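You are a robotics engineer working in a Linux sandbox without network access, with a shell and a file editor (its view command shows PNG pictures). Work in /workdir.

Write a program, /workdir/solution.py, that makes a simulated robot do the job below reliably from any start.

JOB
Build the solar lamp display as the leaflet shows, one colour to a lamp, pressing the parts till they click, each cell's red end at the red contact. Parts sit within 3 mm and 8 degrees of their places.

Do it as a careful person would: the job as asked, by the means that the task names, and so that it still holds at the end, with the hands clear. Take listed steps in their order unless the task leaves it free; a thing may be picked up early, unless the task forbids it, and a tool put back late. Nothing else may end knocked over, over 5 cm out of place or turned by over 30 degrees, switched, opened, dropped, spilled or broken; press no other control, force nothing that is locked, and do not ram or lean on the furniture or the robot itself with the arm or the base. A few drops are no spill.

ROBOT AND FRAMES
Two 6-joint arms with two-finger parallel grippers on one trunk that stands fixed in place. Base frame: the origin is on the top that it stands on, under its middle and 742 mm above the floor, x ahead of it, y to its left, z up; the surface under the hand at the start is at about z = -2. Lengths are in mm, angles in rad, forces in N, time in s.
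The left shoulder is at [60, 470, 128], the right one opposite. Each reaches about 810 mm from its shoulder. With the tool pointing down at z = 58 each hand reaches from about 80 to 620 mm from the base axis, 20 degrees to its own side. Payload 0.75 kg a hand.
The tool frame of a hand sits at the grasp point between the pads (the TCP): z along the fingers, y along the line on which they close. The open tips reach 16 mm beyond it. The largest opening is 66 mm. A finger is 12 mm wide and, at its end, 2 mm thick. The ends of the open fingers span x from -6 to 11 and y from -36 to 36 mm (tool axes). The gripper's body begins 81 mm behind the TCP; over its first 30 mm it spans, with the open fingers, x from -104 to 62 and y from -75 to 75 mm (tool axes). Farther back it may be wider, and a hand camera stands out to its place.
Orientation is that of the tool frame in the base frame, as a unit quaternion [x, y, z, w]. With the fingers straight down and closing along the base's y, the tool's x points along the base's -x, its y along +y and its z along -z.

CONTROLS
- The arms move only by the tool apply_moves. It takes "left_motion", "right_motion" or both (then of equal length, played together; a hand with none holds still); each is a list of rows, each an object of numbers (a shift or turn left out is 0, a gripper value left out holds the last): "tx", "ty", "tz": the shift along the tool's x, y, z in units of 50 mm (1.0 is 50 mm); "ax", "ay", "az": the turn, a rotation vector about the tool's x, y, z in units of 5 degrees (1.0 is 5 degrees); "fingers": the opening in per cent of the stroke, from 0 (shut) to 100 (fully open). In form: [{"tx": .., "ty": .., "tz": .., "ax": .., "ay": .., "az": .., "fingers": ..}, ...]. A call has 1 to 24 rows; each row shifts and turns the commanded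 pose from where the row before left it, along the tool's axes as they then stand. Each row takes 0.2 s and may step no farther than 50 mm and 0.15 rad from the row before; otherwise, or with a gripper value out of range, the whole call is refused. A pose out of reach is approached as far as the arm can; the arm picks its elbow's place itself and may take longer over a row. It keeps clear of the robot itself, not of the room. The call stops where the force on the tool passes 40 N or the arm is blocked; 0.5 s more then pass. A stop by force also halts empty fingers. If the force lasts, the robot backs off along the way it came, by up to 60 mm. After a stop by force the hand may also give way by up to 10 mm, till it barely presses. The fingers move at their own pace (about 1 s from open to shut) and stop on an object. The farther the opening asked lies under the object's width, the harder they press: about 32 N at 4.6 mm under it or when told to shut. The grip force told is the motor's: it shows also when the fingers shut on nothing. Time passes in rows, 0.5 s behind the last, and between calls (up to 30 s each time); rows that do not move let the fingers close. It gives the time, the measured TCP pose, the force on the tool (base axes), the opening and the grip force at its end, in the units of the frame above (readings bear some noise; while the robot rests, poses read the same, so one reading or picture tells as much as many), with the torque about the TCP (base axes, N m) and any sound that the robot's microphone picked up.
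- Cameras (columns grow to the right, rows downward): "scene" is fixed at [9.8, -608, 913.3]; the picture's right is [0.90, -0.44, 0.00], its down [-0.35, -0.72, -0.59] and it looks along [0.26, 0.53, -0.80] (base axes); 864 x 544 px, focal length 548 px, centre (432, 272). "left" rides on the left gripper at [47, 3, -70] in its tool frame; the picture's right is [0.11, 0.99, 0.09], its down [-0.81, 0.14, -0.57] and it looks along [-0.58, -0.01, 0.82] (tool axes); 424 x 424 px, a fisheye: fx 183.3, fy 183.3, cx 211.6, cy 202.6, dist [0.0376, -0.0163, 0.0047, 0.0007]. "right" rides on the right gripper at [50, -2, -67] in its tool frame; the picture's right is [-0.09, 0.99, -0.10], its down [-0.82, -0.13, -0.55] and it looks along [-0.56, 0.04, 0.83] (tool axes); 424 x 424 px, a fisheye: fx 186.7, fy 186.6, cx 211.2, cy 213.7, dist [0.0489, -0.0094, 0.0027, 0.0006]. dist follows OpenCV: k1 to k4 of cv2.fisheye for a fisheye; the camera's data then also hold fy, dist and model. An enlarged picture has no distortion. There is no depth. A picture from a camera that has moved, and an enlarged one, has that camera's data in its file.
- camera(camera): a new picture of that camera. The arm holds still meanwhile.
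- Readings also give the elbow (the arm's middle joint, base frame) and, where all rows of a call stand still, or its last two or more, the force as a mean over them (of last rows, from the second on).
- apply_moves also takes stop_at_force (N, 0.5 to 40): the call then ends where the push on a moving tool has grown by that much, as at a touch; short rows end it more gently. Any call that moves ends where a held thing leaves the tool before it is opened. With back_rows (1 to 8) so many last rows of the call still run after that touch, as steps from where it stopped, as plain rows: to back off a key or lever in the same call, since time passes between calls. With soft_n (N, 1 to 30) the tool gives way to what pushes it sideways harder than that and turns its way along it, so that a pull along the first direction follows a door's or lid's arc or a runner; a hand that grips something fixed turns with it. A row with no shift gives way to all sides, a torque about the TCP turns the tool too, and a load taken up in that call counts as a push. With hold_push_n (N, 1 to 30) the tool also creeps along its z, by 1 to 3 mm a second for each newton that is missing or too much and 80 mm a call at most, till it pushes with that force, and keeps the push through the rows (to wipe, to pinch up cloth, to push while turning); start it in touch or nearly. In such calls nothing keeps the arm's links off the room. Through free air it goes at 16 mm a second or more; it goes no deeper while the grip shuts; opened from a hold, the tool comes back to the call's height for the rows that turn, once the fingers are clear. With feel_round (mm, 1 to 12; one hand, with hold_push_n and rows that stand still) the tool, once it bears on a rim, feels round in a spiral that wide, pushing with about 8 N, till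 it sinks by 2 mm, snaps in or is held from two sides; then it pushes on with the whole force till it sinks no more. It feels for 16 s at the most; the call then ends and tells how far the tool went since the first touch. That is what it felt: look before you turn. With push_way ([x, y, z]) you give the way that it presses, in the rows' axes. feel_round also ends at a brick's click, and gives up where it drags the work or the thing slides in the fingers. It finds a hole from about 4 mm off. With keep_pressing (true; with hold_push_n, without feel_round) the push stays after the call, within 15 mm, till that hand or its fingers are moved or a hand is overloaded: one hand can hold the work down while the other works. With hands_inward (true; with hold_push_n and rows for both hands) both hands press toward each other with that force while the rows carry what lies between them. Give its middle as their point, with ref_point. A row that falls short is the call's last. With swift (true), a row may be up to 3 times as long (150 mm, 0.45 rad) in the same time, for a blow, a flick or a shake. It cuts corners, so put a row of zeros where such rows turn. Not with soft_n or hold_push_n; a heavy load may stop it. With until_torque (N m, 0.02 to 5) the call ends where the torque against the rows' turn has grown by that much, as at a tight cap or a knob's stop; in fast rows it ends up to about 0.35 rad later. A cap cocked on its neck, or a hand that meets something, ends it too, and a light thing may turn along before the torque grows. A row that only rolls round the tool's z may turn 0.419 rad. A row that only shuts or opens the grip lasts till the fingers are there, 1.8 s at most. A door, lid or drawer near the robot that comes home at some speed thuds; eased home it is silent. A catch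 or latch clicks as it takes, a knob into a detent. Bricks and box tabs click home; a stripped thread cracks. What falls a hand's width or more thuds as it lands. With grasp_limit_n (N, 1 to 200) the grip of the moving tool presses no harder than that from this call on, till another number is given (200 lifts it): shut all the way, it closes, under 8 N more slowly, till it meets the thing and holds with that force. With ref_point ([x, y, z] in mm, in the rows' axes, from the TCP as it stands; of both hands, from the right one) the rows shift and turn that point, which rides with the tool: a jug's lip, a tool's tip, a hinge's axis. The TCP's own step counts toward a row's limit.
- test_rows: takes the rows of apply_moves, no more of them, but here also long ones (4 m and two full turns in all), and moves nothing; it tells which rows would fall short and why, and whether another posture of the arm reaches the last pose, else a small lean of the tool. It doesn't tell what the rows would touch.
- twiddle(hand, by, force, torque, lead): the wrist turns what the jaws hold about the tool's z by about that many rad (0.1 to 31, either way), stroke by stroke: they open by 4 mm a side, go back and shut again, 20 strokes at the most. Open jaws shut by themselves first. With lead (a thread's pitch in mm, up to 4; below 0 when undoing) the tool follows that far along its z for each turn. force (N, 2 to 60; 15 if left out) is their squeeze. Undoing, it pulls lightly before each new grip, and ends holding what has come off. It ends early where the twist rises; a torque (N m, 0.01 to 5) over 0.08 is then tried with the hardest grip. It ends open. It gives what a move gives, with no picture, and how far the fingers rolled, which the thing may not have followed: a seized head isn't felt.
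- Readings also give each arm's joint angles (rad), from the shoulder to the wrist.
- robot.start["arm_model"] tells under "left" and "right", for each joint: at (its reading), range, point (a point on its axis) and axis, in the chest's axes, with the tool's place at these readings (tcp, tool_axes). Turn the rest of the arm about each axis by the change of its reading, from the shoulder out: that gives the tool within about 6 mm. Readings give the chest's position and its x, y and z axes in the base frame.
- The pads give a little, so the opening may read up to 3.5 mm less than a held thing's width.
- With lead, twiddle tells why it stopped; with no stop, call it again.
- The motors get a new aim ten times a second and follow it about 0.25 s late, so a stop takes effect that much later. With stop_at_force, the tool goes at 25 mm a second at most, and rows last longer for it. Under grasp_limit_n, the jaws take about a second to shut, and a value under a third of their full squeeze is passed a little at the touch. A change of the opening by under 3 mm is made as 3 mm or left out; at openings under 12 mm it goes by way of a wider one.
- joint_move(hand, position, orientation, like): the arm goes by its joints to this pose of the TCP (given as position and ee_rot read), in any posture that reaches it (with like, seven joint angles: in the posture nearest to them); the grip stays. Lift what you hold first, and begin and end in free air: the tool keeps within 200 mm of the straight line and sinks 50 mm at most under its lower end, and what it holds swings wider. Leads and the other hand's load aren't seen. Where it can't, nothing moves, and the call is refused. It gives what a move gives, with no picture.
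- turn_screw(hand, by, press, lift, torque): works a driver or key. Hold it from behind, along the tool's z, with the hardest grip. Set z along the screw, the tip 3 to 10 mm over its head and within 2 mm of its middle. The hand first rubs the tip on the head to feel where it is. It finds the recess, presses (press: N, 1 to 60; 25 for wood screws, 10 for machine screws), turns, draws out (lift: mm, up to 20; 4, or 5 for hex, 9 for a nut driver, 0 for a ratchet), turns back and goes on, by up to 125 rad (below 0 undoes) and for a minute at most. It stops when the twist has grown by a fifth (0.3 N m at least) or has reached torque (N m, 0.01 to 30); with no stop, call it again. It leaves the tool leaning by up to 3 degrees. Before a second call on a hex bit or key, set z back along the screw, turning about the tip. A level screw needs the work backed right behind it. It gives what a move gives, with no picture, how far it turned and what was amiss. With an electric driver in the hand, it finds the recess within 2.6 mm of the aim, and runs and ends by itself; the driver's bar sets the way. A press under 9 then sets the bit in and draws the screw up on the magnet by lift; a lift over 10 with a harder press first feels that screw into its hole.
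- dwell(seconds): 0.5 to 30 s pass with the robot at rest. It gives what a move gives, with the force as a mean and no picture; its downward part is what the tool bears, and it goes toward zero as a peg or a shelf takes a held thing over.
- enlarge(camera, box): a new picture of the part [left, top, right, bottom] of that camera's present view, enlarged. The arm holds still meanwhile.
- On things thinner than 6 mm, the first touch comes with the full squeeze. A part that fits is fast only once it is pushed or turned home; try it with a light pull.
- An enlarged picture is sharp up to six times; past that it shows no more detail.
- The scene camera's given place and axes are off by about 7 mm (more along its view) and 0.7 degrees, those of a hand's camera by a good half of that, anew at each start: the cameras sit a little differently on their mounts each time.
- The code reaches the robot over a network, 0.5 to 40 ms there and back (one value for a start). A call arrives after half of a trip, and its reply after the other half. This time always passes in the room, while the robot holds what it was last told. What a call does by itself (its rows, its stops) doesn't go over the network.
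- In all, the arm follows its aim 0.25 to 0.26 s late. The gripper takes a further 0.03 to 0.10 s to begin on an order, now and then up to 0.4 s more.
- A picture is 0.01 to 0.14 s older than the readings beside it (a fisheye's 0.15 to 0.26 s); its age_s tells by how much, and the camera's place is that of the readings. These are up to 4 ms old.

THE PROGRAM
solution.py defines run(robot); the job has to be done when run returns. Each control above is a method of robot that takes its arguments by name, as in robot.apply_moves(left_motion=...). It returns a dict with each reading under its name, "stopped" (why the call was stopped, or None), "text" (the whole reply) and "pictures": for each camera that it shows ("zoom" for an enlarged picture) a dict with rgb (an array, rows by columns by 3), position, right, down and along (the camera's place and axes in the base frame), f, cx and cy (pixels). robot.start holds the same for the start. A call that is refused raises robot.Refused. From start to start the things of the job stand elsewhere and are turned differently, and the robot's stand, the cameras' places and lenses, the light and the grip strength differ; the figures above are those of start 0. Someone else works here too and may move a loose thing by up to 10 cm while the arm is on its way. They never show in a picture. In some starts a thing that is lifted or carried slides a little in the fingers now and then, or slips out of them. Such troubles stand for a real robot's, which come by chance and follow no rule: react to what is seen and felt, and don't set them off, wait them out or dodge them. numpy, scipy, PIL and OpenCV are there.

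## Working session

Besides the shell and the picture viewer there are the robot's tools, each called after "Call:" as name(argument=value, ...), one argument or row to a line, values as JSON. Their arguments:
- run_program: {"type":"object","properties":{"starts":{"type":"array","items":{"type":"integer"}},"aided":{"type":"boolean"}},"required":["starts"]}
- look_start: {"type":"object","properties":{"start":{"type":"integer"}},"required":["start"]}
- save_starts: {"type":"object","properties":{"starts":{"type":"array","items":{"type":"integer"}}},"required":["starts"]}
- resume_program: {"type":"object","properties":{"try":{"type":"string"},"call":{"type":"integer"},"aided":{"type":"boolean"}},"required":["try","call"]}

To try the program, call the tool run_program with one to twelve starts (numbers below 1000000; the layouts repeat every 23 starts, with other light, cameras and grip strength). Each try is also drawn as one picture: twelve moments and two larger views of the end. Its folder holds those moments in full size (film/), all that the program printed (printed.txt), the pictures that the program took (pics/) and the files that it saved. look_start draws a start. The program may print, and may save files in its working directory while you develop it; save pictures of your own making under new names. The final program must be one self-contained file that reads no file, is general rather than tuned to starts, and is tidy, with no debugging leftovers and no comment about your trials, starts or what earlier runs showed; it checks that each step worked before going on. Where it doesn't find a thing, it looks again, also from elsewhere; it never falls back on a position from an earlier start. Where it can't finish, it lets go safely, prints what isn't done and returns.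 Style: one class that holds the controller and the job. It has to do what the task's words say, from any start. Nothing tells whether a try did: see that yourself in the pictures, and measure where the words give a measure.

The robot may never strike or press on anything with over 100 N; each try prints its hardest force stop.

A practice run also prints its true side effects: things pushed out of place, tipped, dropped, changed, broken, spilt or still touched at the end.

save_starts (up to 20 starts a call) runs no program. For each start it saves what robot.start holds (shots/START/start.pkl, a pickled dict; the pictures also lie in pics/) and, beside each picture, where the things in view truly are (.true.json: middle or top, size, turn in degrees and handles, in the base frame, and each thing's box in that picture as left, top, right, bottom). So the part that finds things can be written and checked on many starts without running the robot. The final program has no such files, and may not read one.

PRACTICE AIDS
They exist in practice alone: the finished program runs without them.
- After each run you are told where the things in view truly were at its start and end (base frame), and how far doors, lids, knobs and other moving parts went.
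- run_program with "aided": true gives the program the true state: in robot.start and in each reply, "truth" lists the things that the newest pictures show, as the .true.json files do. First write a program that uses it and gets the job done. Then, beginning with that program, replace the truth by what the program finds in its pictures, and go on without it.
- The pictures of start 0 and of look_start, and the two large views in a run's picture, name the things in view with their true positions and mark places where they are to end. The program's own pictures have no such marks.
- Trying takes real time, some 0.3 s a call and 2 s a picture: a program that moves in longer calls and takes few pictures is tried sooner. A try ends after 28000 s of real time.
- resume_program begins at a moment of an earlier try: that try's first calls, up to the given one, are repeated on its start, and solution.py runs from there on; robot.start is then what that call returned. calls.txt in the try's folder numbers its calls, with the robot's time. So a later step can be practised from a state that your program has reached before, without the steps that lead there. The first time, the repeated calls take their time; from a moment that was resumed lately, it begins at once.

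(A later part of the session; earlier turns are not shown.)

View /workdir/runs/046_start13/film.png

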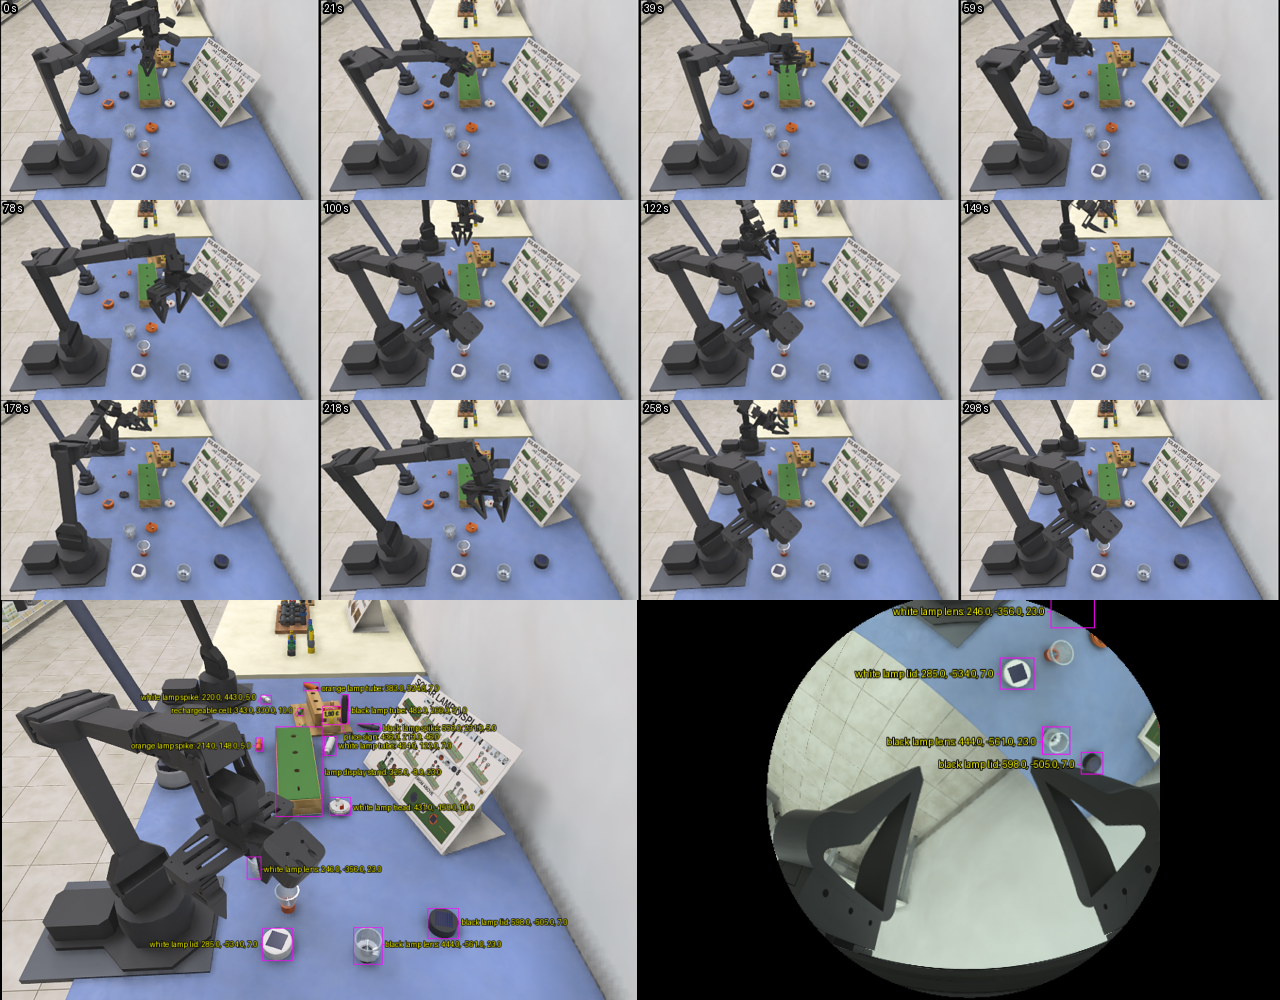

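View /workdir/runs/046_start14/film.png

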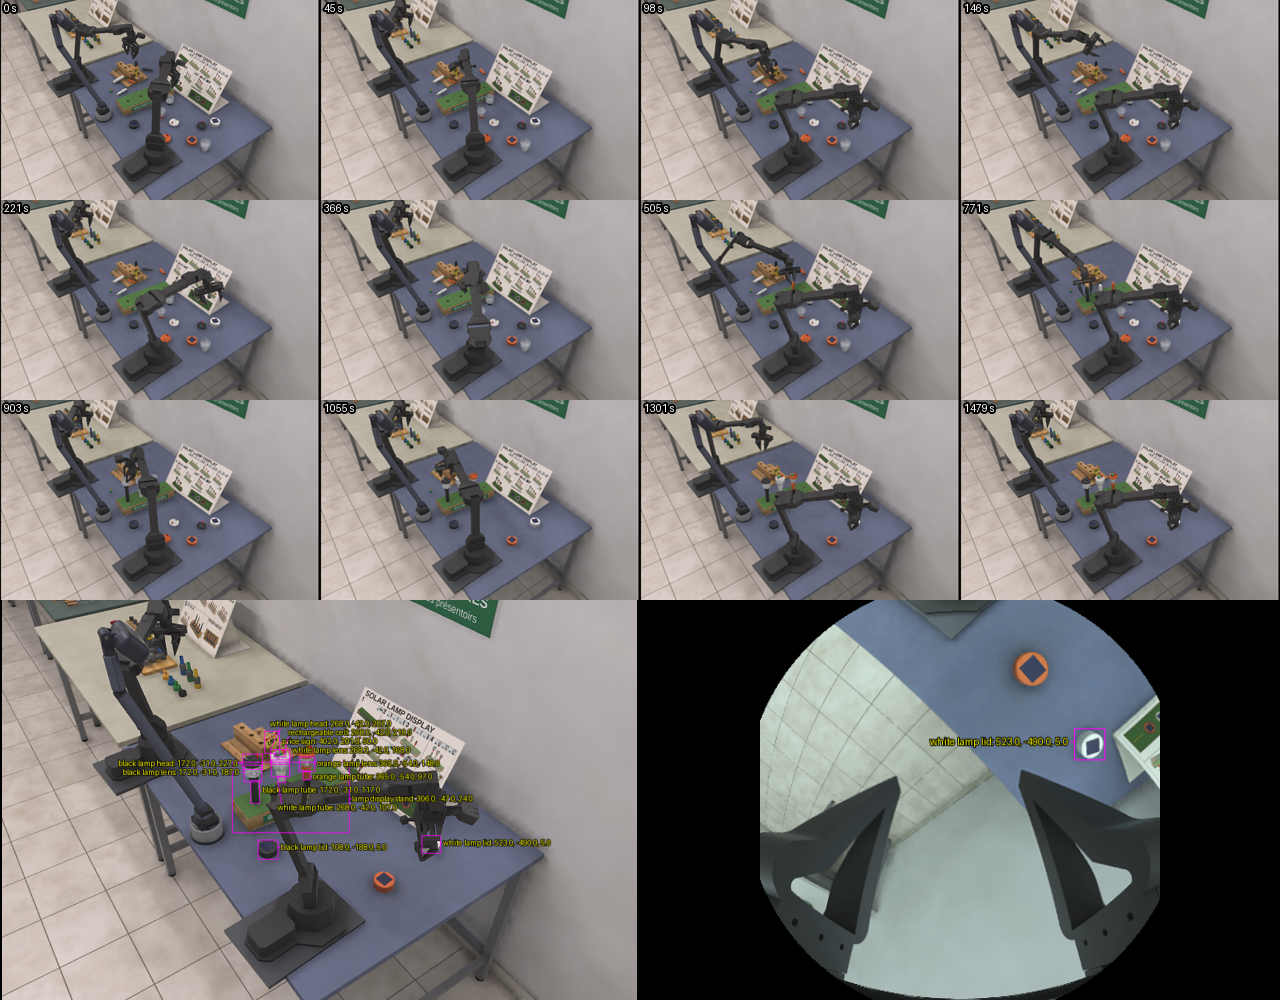

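```bash
cd /workdir; wc src/*; ls runs/046_start13 runs/046_start13/pics | head -80
```

```text
    78    225   1774 src/10_geometry.py
   146    709   6290 src/20_shapes.py
   146   1158   8443 src/30_catalogue.py
   183   1354   9694 src/35_arm.py
   213   1257  10766 src/40_vision.py
    70    418   3107 src/45_colours.py
    58    414   3279 src/47_parts.py
   228   1355  12480 src/60_motion.py
    69    433   3806 src/62_looking.py
   123    835   8038 src/64_survey.py
   139    999   8674 src/66_search.py
   530   3448  29986 src/70_handling.py
  1983  12605 106337 total
runs/046_start13:
calls.txt
film
film.png
pics
printed.txt
solution.py

runs/046_start13/pics:
000_left.json
000_left.png
000_right.json
000_right.png
000_scene.json
000_scene.png
007_zoom.json
007_zoom.png
008_zoom.json
008_zoom.png
009_right.json
009_right.png
012_right.json
012_right.png
016_right.json
016_right.png
022_right.json
022_right.png
026_right.json
026_right.png
030_right.json
030_right.png
035_right.json
035_right.png
039_right.json
039_right.png
045_right.json
045_right.png
052_zoom.json
052_zoom.png
053_zoom.json
053_zoom.png
054_left.json
054_left.png
057_left.json
057_left.png
061_left.json
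061_left.png
066_left.json
066_left.png
070_left.json
070_left.png
074_left.json
074_left.png
078_left.json
078_left.png
081_left.json
081_left.png
086_left.json
086_left.png
090_zoom.json
090_zoom.png
095_zoom.json
095_zoom.png
099_zoom.json
099_zoom.png
107_zoom.json
107_zoom.png
112_zoom.json
112_zoom.png
115_zoom.json
115_zoom.png
120_zoom.json
120_zoom.png
123_zoom.json
123_zoom.png
131_zoom.json
131_zoom.png
136_zoom.json
136_zoom.png
139_zoom.json
```

```bash
cd /workdir
cat src/64_survey.py src/45_colours.py src/62_looking.py
```

```text
    # ------------------------------------------------------------ getting to know the table

    def spot_stand(self, arm):
        """Looks for the stand's green top; its dark holes tell which way round it is. Gives a view and the fit."""
        point, earlier = np.array([320.0, 0, STAND_TOP]), []
        shape = moved(stand_shape(), np.eye(4), self.scale)
        holes = self.scale * (np.outer(HOLES, X) + STAND_TOP * Z)
        for _ in range(5):
            self.face(point, 400, 10 * DEG, [arm], earlier)
            view = self.picture(arm)
            for pixels in patches(colours_of(view)['green'] & view.usable, 500)[:1]:
                point, angle, _ = lie_of(on_level(view, pixels, self.table + holes[0, 2]))
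                fits = [fit(shape, [view], level(shift(point), self.table) @ turn(way * Z),
                            leeway(2 * DEG, (12, 12, 25)), guesses=4000) for way in (angle, angle + np.pi)]
                light = [np.median(lookup(shades_of(view)[2], project(view, carry(f.pose, holes)))) for f in fits]
                found = fits[np.argmin(light)]
                LOG('stand', round(found.score, 2), found.pose[:3, 3], round(heading(found.pose[:, 0]) / DEG, 1), np.array(light))  #D
                if found.score > 0.5 and np.ptp(light) > 0.25:
                    return view, found
        raise RuntimeError('the stand was not found')

    def calibrate(self):
        """Each hand looks at the stand from many sides. That tells the arms' errors and the sizes."""
        sightings = []
        for arm in self.arms[::-1]:
            earlier = []
            while len(earlier) < 4:
                self.face(np.array([320.0, 0, STAND_TOP]), 400, 10 * DEG, [arm], earlier)
                if self.mount_camera(arm):
                    break
            view, found = self.spot_stand(arm)
            for along, distance, lean in ((0, 0, 0), (0, 280, 35), (-70, 200, 10), (60, 220, 40), (-40, 220, 40),
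                                          (70, 200, 15), (0, 300, 25), (0, 200, 45)):
                if distance:
                    self.face(carry(self.stand.pose, (along, 0, STAND_TOP)), distance, lean * DEG, [arm], earlier)
                    view = self.picture(arm)
                    found = fit(self.stand.shape, [view], self.stand.pose, leeway(1.5 * DEG, 8), guesses=3000)
                KEEP('cal', name=arm.name, view=view, q=self.read_posture(arm), mount=arm.mount, f=found, s=self.scale, lag=arm.aim - self.read_posture(arm))  #D
                if found.score > 0.5:
                    sightings.append(Record(arm=arm, posture=self.read_posture(arm), camera=view.pose,
                                            found=found, scale=self.scale))
                    self.adjust(sightings)

    def adjust(self, sightings):
        """Finds the joint offsets, the scale and the stand's pose that explain the sightings best."""
        owners = [int(sighting.arm is self.arms[1]) for sighting in sightings]
        postures = np.array([sighting.posture for sighting in sightings])
        guess = level(sightings[-1].found.pose, self.table)
        weights = []
        for sighting, wrist in zip(sightings, link_frames(0 * Z, postures)[4][:, :3, 3]):
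            shake = leeway(0.15 * DEG, 0.4)
            shake[3:, :3] = np.cross(shake[:3, :3], sighting.found.pivot - sighting.arm.shoulder - wrist).T
            doubt = np.linalg.inv(sighting.found.information) + shake @ shake.T
            weights.append(np.linalg.inv(np.linalg.cholesky(doubt)))

        def decoded(values):
            stand = guess @ shift(values[12:15] * (50, 50, 10)) @ turn(0.1 * values[15] * Z)
            return values[:12].reshape(2, 6) * (1.5, 1.5, 1.5, 2, 2, 3) * DEG, stand, 1 + 0.06 * values[16]

        def misses(values):
            offsets, stand, scale = decoded(values)
            result = [values]
            for sighting, weight, tool in zip(sightings, weights, link_frames(0 * Z, postures + offsets[owners])[5]):
                expected = inverse(shift(sighting.arm.shoulder) @ tool @ sighting.arm.mount) @ stand
                expected[:3, 3] *= sighting.scale / scale
                error, pivot = sighting.camera @ expected @ inverse(sighting.found.pose), sighting.found.pivot
                result.append(weight @ np.r_[turn_of(error), carry(error, pivot) - pivot])
            return np.concatenate(result)

        result = least_squares(misses, np.zeros(17), method='lm')
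        (self.arms[0].offsets, self.arms[1].offsets), pose, self.scale = decoded(result.x)
        self.stand = Record(shape=moved(stand_shape(), np.eye(4), self.scale), pose=pose)
        self.table = pose[2, 3]
        if len(sightings) % 8 == 0: LOG('adjust', len(sightings), pose[:3, 3], round(heading(pose[:, 0]) / DEG, 1), round(360 * self.scale, 1), round(result.cost), self.arms[0].offsets / DEG, self.arms[1].offsets / DEG)  #D

    def read_leaflet(self):
        """Finds the leaflet and reads from its plan which colour goes into which hole."""
        shape, pose, earlier = leaflet_shape(), shift([570, 0, self.table]), []
        spread = leeway(np.array([0.3, 1, 4]) * DEG, (45, 45, 10))
        for _ in range(5):
            arm = self.face(carry(pose @ SHEET, (0, 90, 0)), 470, 30 * DEG, self.arms, earlier, towards=X)
            view = self.picture(arm, carry(pose @ SHEET, 140 * Y + spokes(12) * (300, 220, 0)))
            found = fit(shape, [view], pose, spread, guesses=12000)
            found = fit(shape, [view], found.pose, leeway(1 * DEG, 12), guesses=6000)
            LOG('leaflet', round(found.score, 2), found.pose[:3, 3], turn_of(found.pose) / DEG)  #D
            KEEP('leaf', view=view, pose=found.pose)  #D
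            if found.score < 0.45:
                continue
            pose = found.pose
            eye = view.pose[:3, 3]
            size = (eye[2] - self.table) / (eye[2] - pose[2, 3])
            self.leaflet = Record(shape=moved(shape, np.eye(4), size),
                                  pose=shift((size - 1) * (pose[:3, 3] - eye)) @ pose, size=size)
            lids = carry(pose @ SHEET, PLAN_MIDDLE + PLAN_SCALE * (np.outer(HOLES, X)[:, None] + 22.5 * spokes(4)))
            view = self.picture(arm, carry(pose @ SHEET, PLAN_MIDDLE + 100 * spokes(8)))
            red, green, blue = (np.median(lookup(plane, project(view, lids)), 1) + 1 for plane in cv2.split(view.rgb))
            KEEP('plan', view=view, pose=found.pose)  #D
            LOG('plan', red, green, blue)  #D
            order = np.where(red > 1.8 * blue, 'orange', np.where(green > 0.6 * green.max(), 'white', 'black'))
            if sorted(order) == sorted(COLOURS):
                self.order = list(order)
                return
        raise RuntimeError('the leaflet could not be read')

    def find_rack(self):
        """Finds the wooden rack that some of the parts lie on."""
        shape, earlier = moved(rack_shape(), np.eye(4), self.scale), []
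        for y in (330, 330, 330, -330):
            arm = self.face(np.array([340.0, y, 0]), 440, 10 * DEG, self.arms, earlier)
            view = self.picture(arm)
            for pixels in patches(grown(self.unexplained(view, ('wood',)) & table_top(view), 2), 1000)[:1]:
                middle = np.percentile(on_level(view, pixels, self.table + 15), (3, 97), axis=0).mean(0)
                view = self.picture(arm, middle + 180 * spokes(12))
                fits = [fit(shape, [view], level(shift(middle), self.table) @ turn(angle * DEG * Z),
                            leeway(np.array([0.3, 0.3, 8]) * DEG, (14, 14, 1.5)), self.scenery(), 1500)
                        for angle in range(0, 360, 30)]
                found = max(fits, key=lambda each: each.score)
                LOG('rack', np.array([f.score for f in fits]), middle, found.pose[:3, 3], turn_of(found.pose) / DEG)  #D
                KEEP('rack', view=view, pose=found.pose)  #D
                if found.score > 0.45:
                    self.rack = Record(shape=shape, pose=level(found.pose, self.table))
                    return

# ---------------------------------------------------------------- colours

def shades_of(view):
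    """How red, how blue and how light the pixels are, as logarithms. The grey fingers are the yardstick."""
    image = np.log(cv2.GaussianBlur(view.rgb.astype(np.float32), (0, 0), 0.9) + 6) - view.grey
    red, green, blue = np.moveaxis(image, -1, 0)
    return red - green, blue - green, (red + green + blue) / 3


def colours_of(view):
    """For each colour of the job, the pixels that may have it."""
    if view.colours is not None:
        return view.colours
    warm, cool, light = shades_of(view)
    bluish = (cool - warm > 0.11) & (cool > -0.12) & (warm < -0.04) & (light > 0.4)
    tint, level = (np.median(x[bluish]) for x in (cool - warm, light)) if bluish.mean() > 0.1 else (0.25, 1.0)
    light, tint = light - level, (cool - warm) / tint
    plain = (cool > -0.18) & (warm < 0.15) & (cool - warm > -0.22)
    grey = plain & (tint < 0.5)
    yellow = ndimage.binary_opening((warm > -0.12) & (cool < -0.35 - 2 * np.maximum(warm, 0)))
    lettering = view.focal[0] / 45
    view.colours = {
        'orange': (warm > np.where(cool > -0.2, 0.3, 0.38)) & (cool < -0.02),
        'red': (warm > 0.4) & (cool > -0.4 * warm) | (warm > 0.8),
        'green': (warm < -0.15) & (cool < -0.17),
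        'yellow': ~grown(~grown(yellow, lettering), lettering),
        'wood': (warm > 0.06) & (warm < 0.38) & (cool < -0.2),
        'white': grey & (light > -0.35),
        'black': grey & (light < -0.15) | plain & (light < -0.7),
        'dark': plain & (light < -0.7),
        'glass': plain & (light > 0.1) & (tint < 0.75),
        'table': bluish & ~grey}
    return view.colours


def patches(mask, least=1):
    """The pixels of the mask's connected patches, the largest first."""
    labels = cv2.connectedComponents(cv2.morphologyEx(mask.astype(np.uint8), cv2.MORPH_OPEN, np.ones((3, 3))))[1]
    sizes = np.bincount(labels.ravel())
    return [np.argwhere(labels == label)[:, ::-1] for label in np.argsort(-sizes) if label and sizes[label] >= least]


def lie_of(places):
    """The middle of places on a level, and the heading and length of their long side."""
    middle, sides, angle = cv2.minAreaRect(places[:, :2].astype(np.float32))
    return np.r_[middle, places[0, 2]], (angle + 90 * (sides[1] > sides[0])) * DEG, max(sides)


def table_top(view):
    """The pixels well within the table's outline."""
    outline = np.zeros(view.usable.shape, np.uint8)
    pieces = patches(colours_of(view)['table'] & view.usable, 800)
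    if pieces:
        paint(outline, np.vstack(pieces), 1)
    return ~grown(outline == 0, 5)


def covered(view, solids):
    """The pixels that show these solids."""
    image = np.zeros(view.usable.shape, np.uint8)
    for solid in solids:
        points = solid.corners
        if len(points) <= 8:
            points = np.linspace(points[:, None], points[None], 12).reshape(-1, 3)
        ahead = unit(points - view.pose[:3, 3]) @ view.pose[:3, 2] > 0.15
        if ahead.any():
            paint(image, project(view, points[ahead]), 1)
    return image > 0


    # ------------------------------------------------------------ looking

    def rest(self):
        """Pictures are a little older than the readings, so the arm has to stand still for a moment."""
        if not self.still:
            self.ask('dwell', seconds=0.5)

    def picture(self, arm, points=None):
        """A view from the hand's camera, enlarged to show these points if there are any."""
        self.rest()
        tool = self.tool(arm)
        arm.camera.pose = tool @ arm.mount
        if points is None:
            view = view_of(self.ask('camera', camera=arm.name)['pictures'][arm.name])
            view.usable &= length(np.indices(view.usable.shape).T - view.centre) < 1.1 * view.focal[0]
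        else:
            view = view_of(self.ask('enlarge', camera=arm.name, box=box_for(arm.camera, points))['pictures']['zoom'])
        view.pose = arm.camera.pose
        fingers = np.zeros(view.usable.shape, np.uint8)
        for sections in carry(tool, finger_sections(self.gap(arm), np.linspace(16.2, -60, 14))):
            for pair in zip(sections, sections[1:]):
                paint(fingers, project(view, np.vstack(pair)), 1)
        view.grey, view.fingers = arm.greys[points is None], view.usable & ~grown(fingers == 0, 6)
        view.usable &= ~grown(fingers, 3 + view.focal[0] / 150)
        return view

    def face(self, point, distance, lean, arms, earlier, towards=0 * X):
        """Brings a camera to this distance from the point, by about that lean from straight above.

        It prefers to look towards the given side, and a posture unlike the earlier ones, to which it is added.
        Gives the arm.
        """
        gaze = inverse(shift([50, 0, -68]) @ turn(-12 * DEG * Y))
        grid = np.array(list(itertools.product(np.arange(12) * 30 * DEG, lean + np.array([-15, 0, 15, 30]) * DEG,
                                               (0.85, 1, 1.3), np.arange(12) * 30 * DEG)))
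        poses = np.tile(np.eye(4), (len(grid), 1, 1))
        poses[:, :3, :3] = Rotation.from_euler('ZYZ', grid[:, [0, 1, 3]] + (0, np.pi, 0)).as_matrix()
        poses[:, :3, 3] = point - poses[:, :3, 2] * distance * grid[:, [2]]
        choices = []
        for arm in arms:
            postures, costs = self.rate(arm, poses @ gaze, self.balls(arm, 45))
            costs += (3 * (grid[:, 1] - lean)) ** 2 + (3 * (grid[:, 2] - 1)) ** 2 + 0.3 * arm.parked
            costs += 0.08 * length(postures - self.posture(arm)) - 3 * poses[:, :3, 2] @ towards
            for posture in earlier:
                costs += 1.5 * np.exp(-length((postures - posture) * (2, 2, 1, 1, 1, 0.5)) ** 2)
            choices.append((costs.min(), arm, postures[costs.argmin()]))
        cost, arm, posture = min(choices, key=lambda choice: choice[0])
        if not np.isfinite(cost):
            raise RuntimeError('no camera gets there')
        earlier.append(posture)
        self.travel(arm, posture)
        return arm

    def mount_camera(self, arm):
        """Corrects the camera's place on the hand, and its colour cast, by the fingers in its pictures."""
        self.rest()
        tool, outline = self.tool(arm), finger_outline(self.gap(arm))
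        tips = carry(tool, outline.points[outline.points[:, 2] > -15])
        view = self.picture(arm, tips)
        view.usable[:] = True
        found = fit(outline, [view], tool, leeway(0.4 * DEG, 5), guesses=4000)
        LOG('mount', arm.name, round(found.score, 2), (inverse(found.pose) @ tool)[:3, 3], turn_of(inverse(found.pose) @ tool) / DEG)  #D
        if found.score < 0.6:
            return False
        arm.mount = inverse(found.pose) @ view.pose
        views = [self.picture(arm, tips), self.picture(arm)]
        arm.greys = [np.log(np.median(view.rgb[view.fingers], 0) + 6) for view in views]
        return True
```

```bash
cd /workdir && cat src/70_handling.py | head -330
```

```text
    # ------------------------------------------------------------ choosing a grip

    def grips(self, part, hold):
        """The tool's poses in the part's frame for a hold, a row of 24 spins for each lean, and their costs."""
        poses = np.array([shift(hold.point * self.scale) @ hold.across @ turn((180 + lean) * DEG * Y)
                          @ shift(hold.reach * Z - TIP) for lean in hold.leans])
        odd = (np.abs(hold.leans) if part.kind == 'cell' else np.array(hold.leans)) - hold.lean
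        costs = np.minimum((odd / 25) ** 2, 4 + np.abs(odd) / 25)[:, None] + np.zeros(24)
        if part.kind == 'sign':
            costs[:, np.arange(24) % 12 > 0] = np.inf
        return SPIN_STEPS @ poses[:, None], costs

    def rate_grips(self, arm, part, pose, grips, opening, rise):
        """What it costs to come down from this height to each grip, with the part at the pose."""
        sunk = max(self.table - carry(pose, corners_of(part.shape))[:, 2].min(), 0)
        tools = (shift(sunk * Z) @ pose @ grips).reshape(-1, 4, 4)
        roll = np.abs(tools[:, 2, 1])
        mates = [other for other in self.parts if other.built and length((other.pose - pose)[:2, 3]) < 25]
        costs = np.where((roll < (0.3 if mates else 0.6)) & (tools[:, 2, 2] < 0.6), (4 * roll) ** 2, np.inf)
        beside_other_hand = self.other(arm).station is not None
        for height, gap in [(1, opening), (rise, opening)] + [(1, max(opening - 16, 0))] * beside_other_hand:
            left = np.isfinite(costs)
            if left.any():
                costs[left] += self.rate(arm, shift(height * Z) @ tools[left], hand_balls(gap), [part] + mates)[1]
        return costs.reshape(grips.shape[:-2])

    def plan(self, part, start, spot, known, arms=None, holds=None):
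        """The best arm and grip to take the part from a pose to a spot on the table or, with none, to its seat."""
        goal, rise = (self.stand.pose @ part.seat, part.depth + 25) if spot is None else (spot, LIFT)
        holds = [hold for hold in holds or part.holds if hold.final or spot is not None]
        best = Record(cost=np.inf, taker=None)
        for hold, margin, arm in itertools.product(holds, (16, 8), arms or self.arms):
            width = hold.width * self.scale
            extra = hold.cost + 1.5 * (margin < 16) + 3 * max(width + 5 - WIDEST, 0)
            if extra >= best.cost or margin < 16 and width > 40:
                continue
            (grips, costs), opening = self.grips(part, hold), min(width + margin, WIDEST)
            hover = max(LIFT, top_of(part.shape, start) - carry(start, hold.point * self.scale)[2] + 20)

            def rated(pose, height):
                key = (id(hold), margin, arm.name, pose.tobytes())
                if key not in known:
                    known[key] = self.rate_grips(arm, part, pose, grips, opening, height)
                return known[key]

            costs = extra + costs + rated(start, hover)
            if costs.min() < best.cost:
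                costs += np.min([np.roll(rated(goal, rise), spin, 1) for spin in range(0, 24, 24 // part.folds)], 0)
            if costs.min() < best.cost:
                best = Record(cost=costs.min(), arm=arm, grip=grips.reshape(-1, 4, 4)[costs.argmin()],
                              width=width, opening=opening, hover=hover, run_up=hold.run_up, spot=spot, taker=None)
        return best

    def free_spots(self, part, tilts):
        """Poses in which the part could be put down at these tilts, on the clearest patches of the table."""
        places = np.array(list(itertools.product(range(120, 561, 20), range(-440, 441, 20), [self.table])))
        room = np.min([distance_to(hull, places + 10 * Z) for hull in self.obstacles(None, [part])[1:]], 0)
        room -= length(corners_of(part.shape) - middle_of(part.shape)).max()
        worth = np.minimum(room, 70) - 0.15 * length(places - (250, 0, 0))
        worth[room < min(15, room.max())] = -np.inf
        spots = []
        for _ in range(5):
            if np.isfinite(worth.max()):
                place = places[worth.argmax()]
                worth[length(places - place) < 150] = -np.inf
                spots += [resting(part, tilt, angle * DEG, place) for tilt in tilts
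                          for angle in range(0, 360, 30 if tilt % 180 or part.folds < 24 else 360)]
        return spots

    def offer(self, part, pose, known, giver):
        """The plan by which one hand takes the part so as to pass it on to the other."""
        taker = self.other(giver)
        first = self.plan(part, pose, pose, known, [giver], OFFERS if part.kind == 'sign' else None)
        second = self.plan(part, self.stand.pose @ part.seat, None, known, [taker])
        first.cost, first.taker = DETOUR + first.cost / 4 + min(second.cost, 4 * DETOUR), taker
        return first

    def choose(self, part, pose):
        """The plan for a part at this pose: straight to its seat, or first to the other hand or to a better spot."""
        known = {}
        best = self.plan(part, pose, None, known)
        if part.kind == 'sign' or overturned(part, pose):
            best = cheapest(best, *(self.offer(part, pose, known, giver) for giver in self.arms))
        for spot in self.free_spots(part, part.rests) if best.cost > DETOUR else ():
            first = self.plan(part, pose, spot, known)
            first.cost += DETOUR
            if first.cost < best.cost:
                first.cost += min(self.plan(part, spot, None, known).cost, 50)
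                best = cheapest(best, first)
        return best

    # ------------------------------------------------------------ taking and carrying a part

    def close_up(self, arm, part, pose, margin):
        points = carry(pose, corners_of(part.shape))
        return self.picture(arm, points + margin * unit(points - points.mean(0)))

    def lose(self, part, pose, trouble):
        part.pose, part.last = None, carry(pose, middle_of(part.shape))
        raise RuntimeError('the %s %s' % (part.name, trouble))

    def lift(self, arm, height):
        """Raises the hand straight up, as far towards this height as the arm reaches."""
        poses = np.array([shift(share * height * Z) @ self.tool(arm) for share in (1, 0.8, 0.6, 0.4)])
        return self.slide(arm, poses[np.argmax(np.isfinite(strain(postures_for(arm.shoulder, poses))))], 8)

    def leave(self, arm):
        """Draws the open fingers back and raises them."""
        self.slide(arm, self.tool(arm) @ shift(-12 * Z), 6)
        self.lift(arm, LIFT - 10)

    def check_hold(self, arm):
        """Makes sure that the fingers still have their load between them."""
        part, width = arm.load, arm.plan.width
        if not max(width - 5, 1) < self.gap(arm) < width + 3:
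            pose, arm.load = self.tool(arm) @ inverse(arm.grip), None
            self.grip(arm, arm.plan.opening)
            self.leave(arm)
            self.lose(part, pose, 'is not in the fingers')

    def identify(self, part, view, spread):
        """Fits the part near its pose, a tube also end for end. Gives None if the view shows something else."""
        found = self.match(part, [view], part.pose, spread)
        if part.kind == 'tube':
            flip = turn_about(part.shape.solids[0].corners.mean(0), np.pi * X)
            flipped = self.match(part, [view], found.pose @ flip, spread)
            LOG('  flipped', round(flipped.merit, 2), round(found.merit, 2))  #D
            found = flipped if flipped.merit > found.merit + 0.08 else found
        if overturned(part, found.pose):
            found = self.match(part, [view], respun(part, view, found, span=90).pose, spread)
        KEEP('pick', view=view, part=part.name, pose=found.pose)  #D
        LOG('  see', round(found.score, 2), round(found.merit, 2), found.pivot, (found.pose - part.pose)[:3, 3], turn_of(found.pose @ inverse(part.pose)) / DEG)  #D
        for other in self.parts:
            if other.kind == part.kind != 'cell' and other is not part and not other.built:
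                fellow = self.match(other, [view], found.pose, spread, 200, [part])
                if fellow.merit > found.merit - 0.1: LOG('  WRONG?', other.name, round(fellow.merit, 2), round(found.merit, 2))  #D
                if fellow.merit > max(found.merit + 0.15, 0.45):
                    other.pose = fellow.pose
                    return None
        return found if found.score > (0.33 if found.merit > 0.19 else 0.7) else None

    def pick(self, part, plan):
        """Looks at the part twice on the way down to it, takes it and lifts it."""
        arm, views, expected, back = plan.arm, [], part.pose @ plan.grip, shift(-plan.run_up * Z)
        self.grip(arm, plan.opening)
        self.travel(arm, postures_for(arm.shoulder, shift(plan.hover * Z) @ expected @ back))
        for spread in (leeway(2 * DEG, 3), leeway(1 * DEG, 1.5)):
            views.insert(0, self.close_up(arm, part, part.pose, 15))
            found = self.identify(part, views[0], spread)
            if found is None:
                self.lift(arm, LIFT * (len(views) - 1))
                self.lose(part, part.pose, 'is not where it was')
            part.pose = self.match(part, views, found.pose, leeway(1 * DEG, 1.5), 50).pose
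            if overturned(part, part.pose):
                spin = heading(inverse(part.pose) @ expected[:, 1]) - heading(plan.grip[:, 1])
                plan.grip = turn(spin * Z) @ plan.grip
            goal = part.pose @ plan.grip
            if length((goal - expected) @ (0, 0, -50, 1)) > 14:
                self.lift(arm, LIFT * (len(views) - 1))
                raise RuntimeError('the %s lies a little differently' % part.name)
            if len(views) == 1:
                clear = 0 if plan.run_up else min(top_of(part.shape, part.pose) - carry(goal, TIP)[2] + 6, LIFT)
                self.settle(arm, shift(clear * Z) @ goal @ back, TIP, 0.5 + (plan.opening - plan.width) / 20)
        self.slide(arm, goal, 6)
        LOG('  down', carry(self.tool(arm), TIP) - carry(goal, TIP))  #D
        if 1.8 < length(carry(self.tool(arm), TIP) - carry(goal, TIP)) < 5:
            self.rebase(arm, postures_for(arm.shoulder, goal), 0.7)
            self.slide(arm, shift(3 * Z) @ goal)
            self.slide(arm, goal)
        if length(carry(self.tool(arm), TIP) - carry(goal, TIP)) > 4:
            self.leave(arm)
            raise RuntimeError('the fingers did not get round the %s' % part.name)
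        giver = self.other(arm)
        before = self.tool(giver)
        self.grip(arm, 0)
        dragged = self.tool(giver) @ inverse(before) if giver.load else np.eye(4)
        if giver.load: LOG('  dragged', carry(dragged, goal[:3, 3]) - goal[:3, 3], turn_of(dragged) / DEG)  #D
        grip = inverse(dragged @ part.pose) @ self.tool(arm)
        arm.grip = grip @ shift((inverse(grip) @ plan.grip)[1, 3] * Y)
        arm.load, arm.plan, part.pose, part.snapped = part, plan, None, False
        LOG('  gap', self.gap(arm), round(plan.width, 1), self.reading[arm.name + '_grasp_force'], carry(self.tool(arm), TIP) - carry(goal, TIP))  #D
        self.check_hold(arm)
        if giver.load:
            self.grip(giver, giver.plan.opening)
            giver.load = None
            self.slide(giver, self.tool(giver) @ shift(-50 * Z))
        if not self.lift(arm, max(LIFT, part.depth + 15)):
            raise RuntimeError('the %s did not come up' % part.name)
        self.check_hold(arm)

    def bring(self, arm, goal, rise, aside=False):
        """Carries the load to this height over the goal. Gives the spin with which it is to arrive.

        With aside, a load that would hide the goal from the camera stops short of it.
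        """
        part = arm.load
        spins = SPIN_STEPS[::24 // part.folds]
        costs = self.rate_grips(arm, part, goal, spins @ arm.grip, arm.plan.opening, rise)
        costs += 0.1 * length(postures_for(arm.shoulder, goal @ spins @ arm.grip) - self.posture(arm))
        if not np.isfinite(costs.min()):
            raise RuntimeError('the %s cannot get there in this grip' % part.name)
        tool = shift(rise * Z) @ goal @ spins[costs.argmin()] @ arm.grip
        steep = unit((tool @ arm.mount)[:3, 3] - carry(tool, TIP))[2]
        step = aside * np.clip(110 * (steep - 0.62), 0, 45) * unit(-tool[:3, 0] * (1, 1, 0))
        postures, rates = self.rate(arm, np.array([shift(share * step) @ tool for share in (1, 0.5, 0)]),
                                    self.balls(arm, 10))
        self.travel(arm, postures[np.argmin(np.minimum(rates, (9, 9, 3)) + (0, 1, 2))])
        return spins[costs.argmin()]

    def view_load(self, arm):
        """Measures how the part lies in the hand."""
        self.rest()
        self.check_hold(arm)
        part, tool = arm.load, self.tool(arm)
        held = tool @ inverse(arm.grip)
        view = self.close_up(arm, part, held, 10)
        fits = [fit(part.shape, [view], held, leeway(np.array([1.5, 3 * wide, 1.5]) * DEG,
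                                                     (2 * wide, 0.6, 2 * wide), tool), (), 600 * wide)
                for wide in (1, 3)]
        found = fits[int(fits[1].score > fits[0].score + 0.06)]
        found = retilted(part, view, found, tool) if part.kind == 'sign' else respun(part, view, found)
        KEEP('held', view=view, part=part.name, pose=found.pose)  #D
        LOG('  held', round(found.score, 2), (found.pivot - carry(held, middle_of(part.shape))) @ tool[:3, :3], turn_of(found.pose @ inverse(held)) @ tool[:3, :3] / DEG)  #D
        if found.score < 0.3:
            raise RuntimeError('the %s is not seen well in the hand' % part.name)
        arm.grip = inverse(found.pose) @ tool
        if length(turn_of(found.pose @ inverse(held))) > 6 * DEG:
            raise RuntimeError('the %s has slid in the fingers' % part.name)

    def release(self, arm):
        """Takes the push off the arm and opens the fingers."""
        posture = self.posture(arm)
        self.drive(arm, [posture - arm.offsets + lead(posture, 0)])
        self.grip(arm, arm.plan.opening)
        arm.load.pose, arm.load = self.tool(arm) @ inverse(arm.grip), None

    def put_down(self, arm, spot=None):
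        """Sets the load on the table, at the given spot or at the one that suits its grip best."""
        if spot is None:
            spins = SPIN_STEPS[::24 // arm.load.folds] @ arm.grip
            for tilts, drop in ((arm.load.rests, 0), (arm.load.tilts, 0), (arm.load.tilts, 8), (arm.load.tilts, 25)):
                spots = shift(drop * Z) @ self.free_spots(arm.load, tilts)
                costs = [self.rate_grips(arm, arm.load, each, spins, arm.plan.opening, 30).min() for each in spots]
                spot = spots[np.argmin(costs)]
                if np.isfinite(min(costs)):
                    break
        spot = spot @ self.bring(arm, spot, 30)
        with contextlib.suppress(RuntimeError):
            self.view_load(arm)
        if arm.load:
            self.settle(arm, shift(10 * Z) @ spot @ arm.grip, TIP, 3)
            self.slide(arm, shift(-3 * Z) @ spot @ arm.grip, 3)
            self.release(arm)
            self.leave(arm)

    def pass_on(self, giver):
        """Holds the load out, low over the table if there is room, and lets the other hand take it.

        The sign is held upright; a head or a lid on edge, so that the other hand gets at its top.
        """
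        part, taker, best = giver.load, giver.plan.taker, Record(cost=np.inf)
        tilts, spins = (0,), (0,)
        if part.kind in DISCS:
            tilts, spins = (60, 90), np.array([-35, 0, 35, 145, 180, 215]) * DEG - heading(giver.grip[:, 1])
        poses = np.array([shift(height * Z) @ spot @ turn(spin * Z) for height, spot, spin
                          in itertools.product((15, 140, 290), self.free_spots(part, tilts), spins)])
        stations, costs = self.rate(giver, poses @ giver.grip, self.balls(giver, 14))
        costs += poses[:, 2, 3] / 100 + self.rate(giver, poses @ giver.grip @ shift(-50 * Z), hand_balls(40))[1]

        def takeover(pose):
            direct = self.plan(part, pose, None, {}, [taker])
            return direct if direct.cost < 3 * DETOUR else cheapest(direct, self.offer(part, pose, {}, taker))

        try:
            for index in np.argsort(costs)[:300]:
                if costs[index] < best.cost:
                    giver.station = stations[index]
                    plan = takeover(poses[index])
                    cost = costs[index] + plan.cost + 2 * DETOUR * bool(plan.taker)
                    best = cheapest(best, Record(cost=cost, station=giver.station))
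            if not np.isfinite(best.cost):
                raise RuntimeError('there is no room to hand the %s over' % part.name)
            self.travel(giver, best.station)
            self.view_load(giver)
            giver.station, part.pose = self.posture(giver), self.tool(giver) @ inverse(giver.grip)
            plan = takeover(part.pose)
            LOG('  pass', round(best.cost, 1), round(plan.cost, 1), part.pose[:3, 3], round(heading(part.pose[:, 0]) / DEG), plan.cost < np.inf and round(np.arctan2(plan.grip[2, 0], -plan.grip[2, 2]) / DEG))  #D
            if not np.isfinite(plan.cost):
                raise RuntimeError('the %s hand cannot take the %s over' % (taker.name, part.name))
            self.pick(part, plan)
            taker.station = self.posture(taker)
            self.park(giver)
        finally:
            giver.station = taker.station = part.pose = None

    # ------------------------------------------------------------ seating a part

    def display(self, colours=COLOURS):
        """The shape of the stand with what is built of these lamps."""
        return union(self.stand.shape, *(moved(part.shape, part.seat) for part in self.parts
                                         if part.built and part.colour in colours))

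    def follow_stand(self, arm):
        """Finds the stand again from high above, in case it has been moved."""
        earlier = []
        for _ in range(3):
            self.face(carry(self.stand.pose, STAND_TOP * Z), 430, 25 * DEG, [arm], earlier)
            view, pose = self.picture(arm), self.stand.pose
            for spread in (leeway(np.array([0.3, 0.3, 10]) * DEG, (45, 45, 2)), leeway(0.5 * DEG, 4)):
                found = fit(self.display(), [view], pose, spread, guesses=12000)
                pose = found.pose
            LOG('  follow stand', round(found.score, 2), (pose - self.stand.pose)[:3, 3])  #D
            if found.score > 0.4:
                self.stand.pose = level(pose, self.table)
                for part in self.parts:
                    part.pose = self.stand.pose @ part.seat if part.built else part.pose
                return

    def view_seat(self, arm):
        """Gives the load's seat as this hand sees it: by the whole stand, then by the seat itself unless hidden."""
        part = arm.load
        screens = moved_solids(part.shape, self.tool(arm) @ inverse(arm.grip))
        mouth = carry(part.seat, middle_of(part.shape)) * (1, 1, 0) + (part.seat[2, 3] + part.depth) * Z
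        view = self.picture(arm)
        whole = fit(self.display(), [view], self.stand.pose, leeway(0.7 * DEG, 2.5), screens, 1500)
        KEEP('whole', view=view, part=part.name, pose=whole.pose)  #D
        view = self.picture(arm, carry(whole.pose, mouth + 38 * np.vstack([spokes(8), 0.3 * Z, -Z])))
        lamp = self.display([part.colour])
        near = length(lamp.points - mouth) < 50
```

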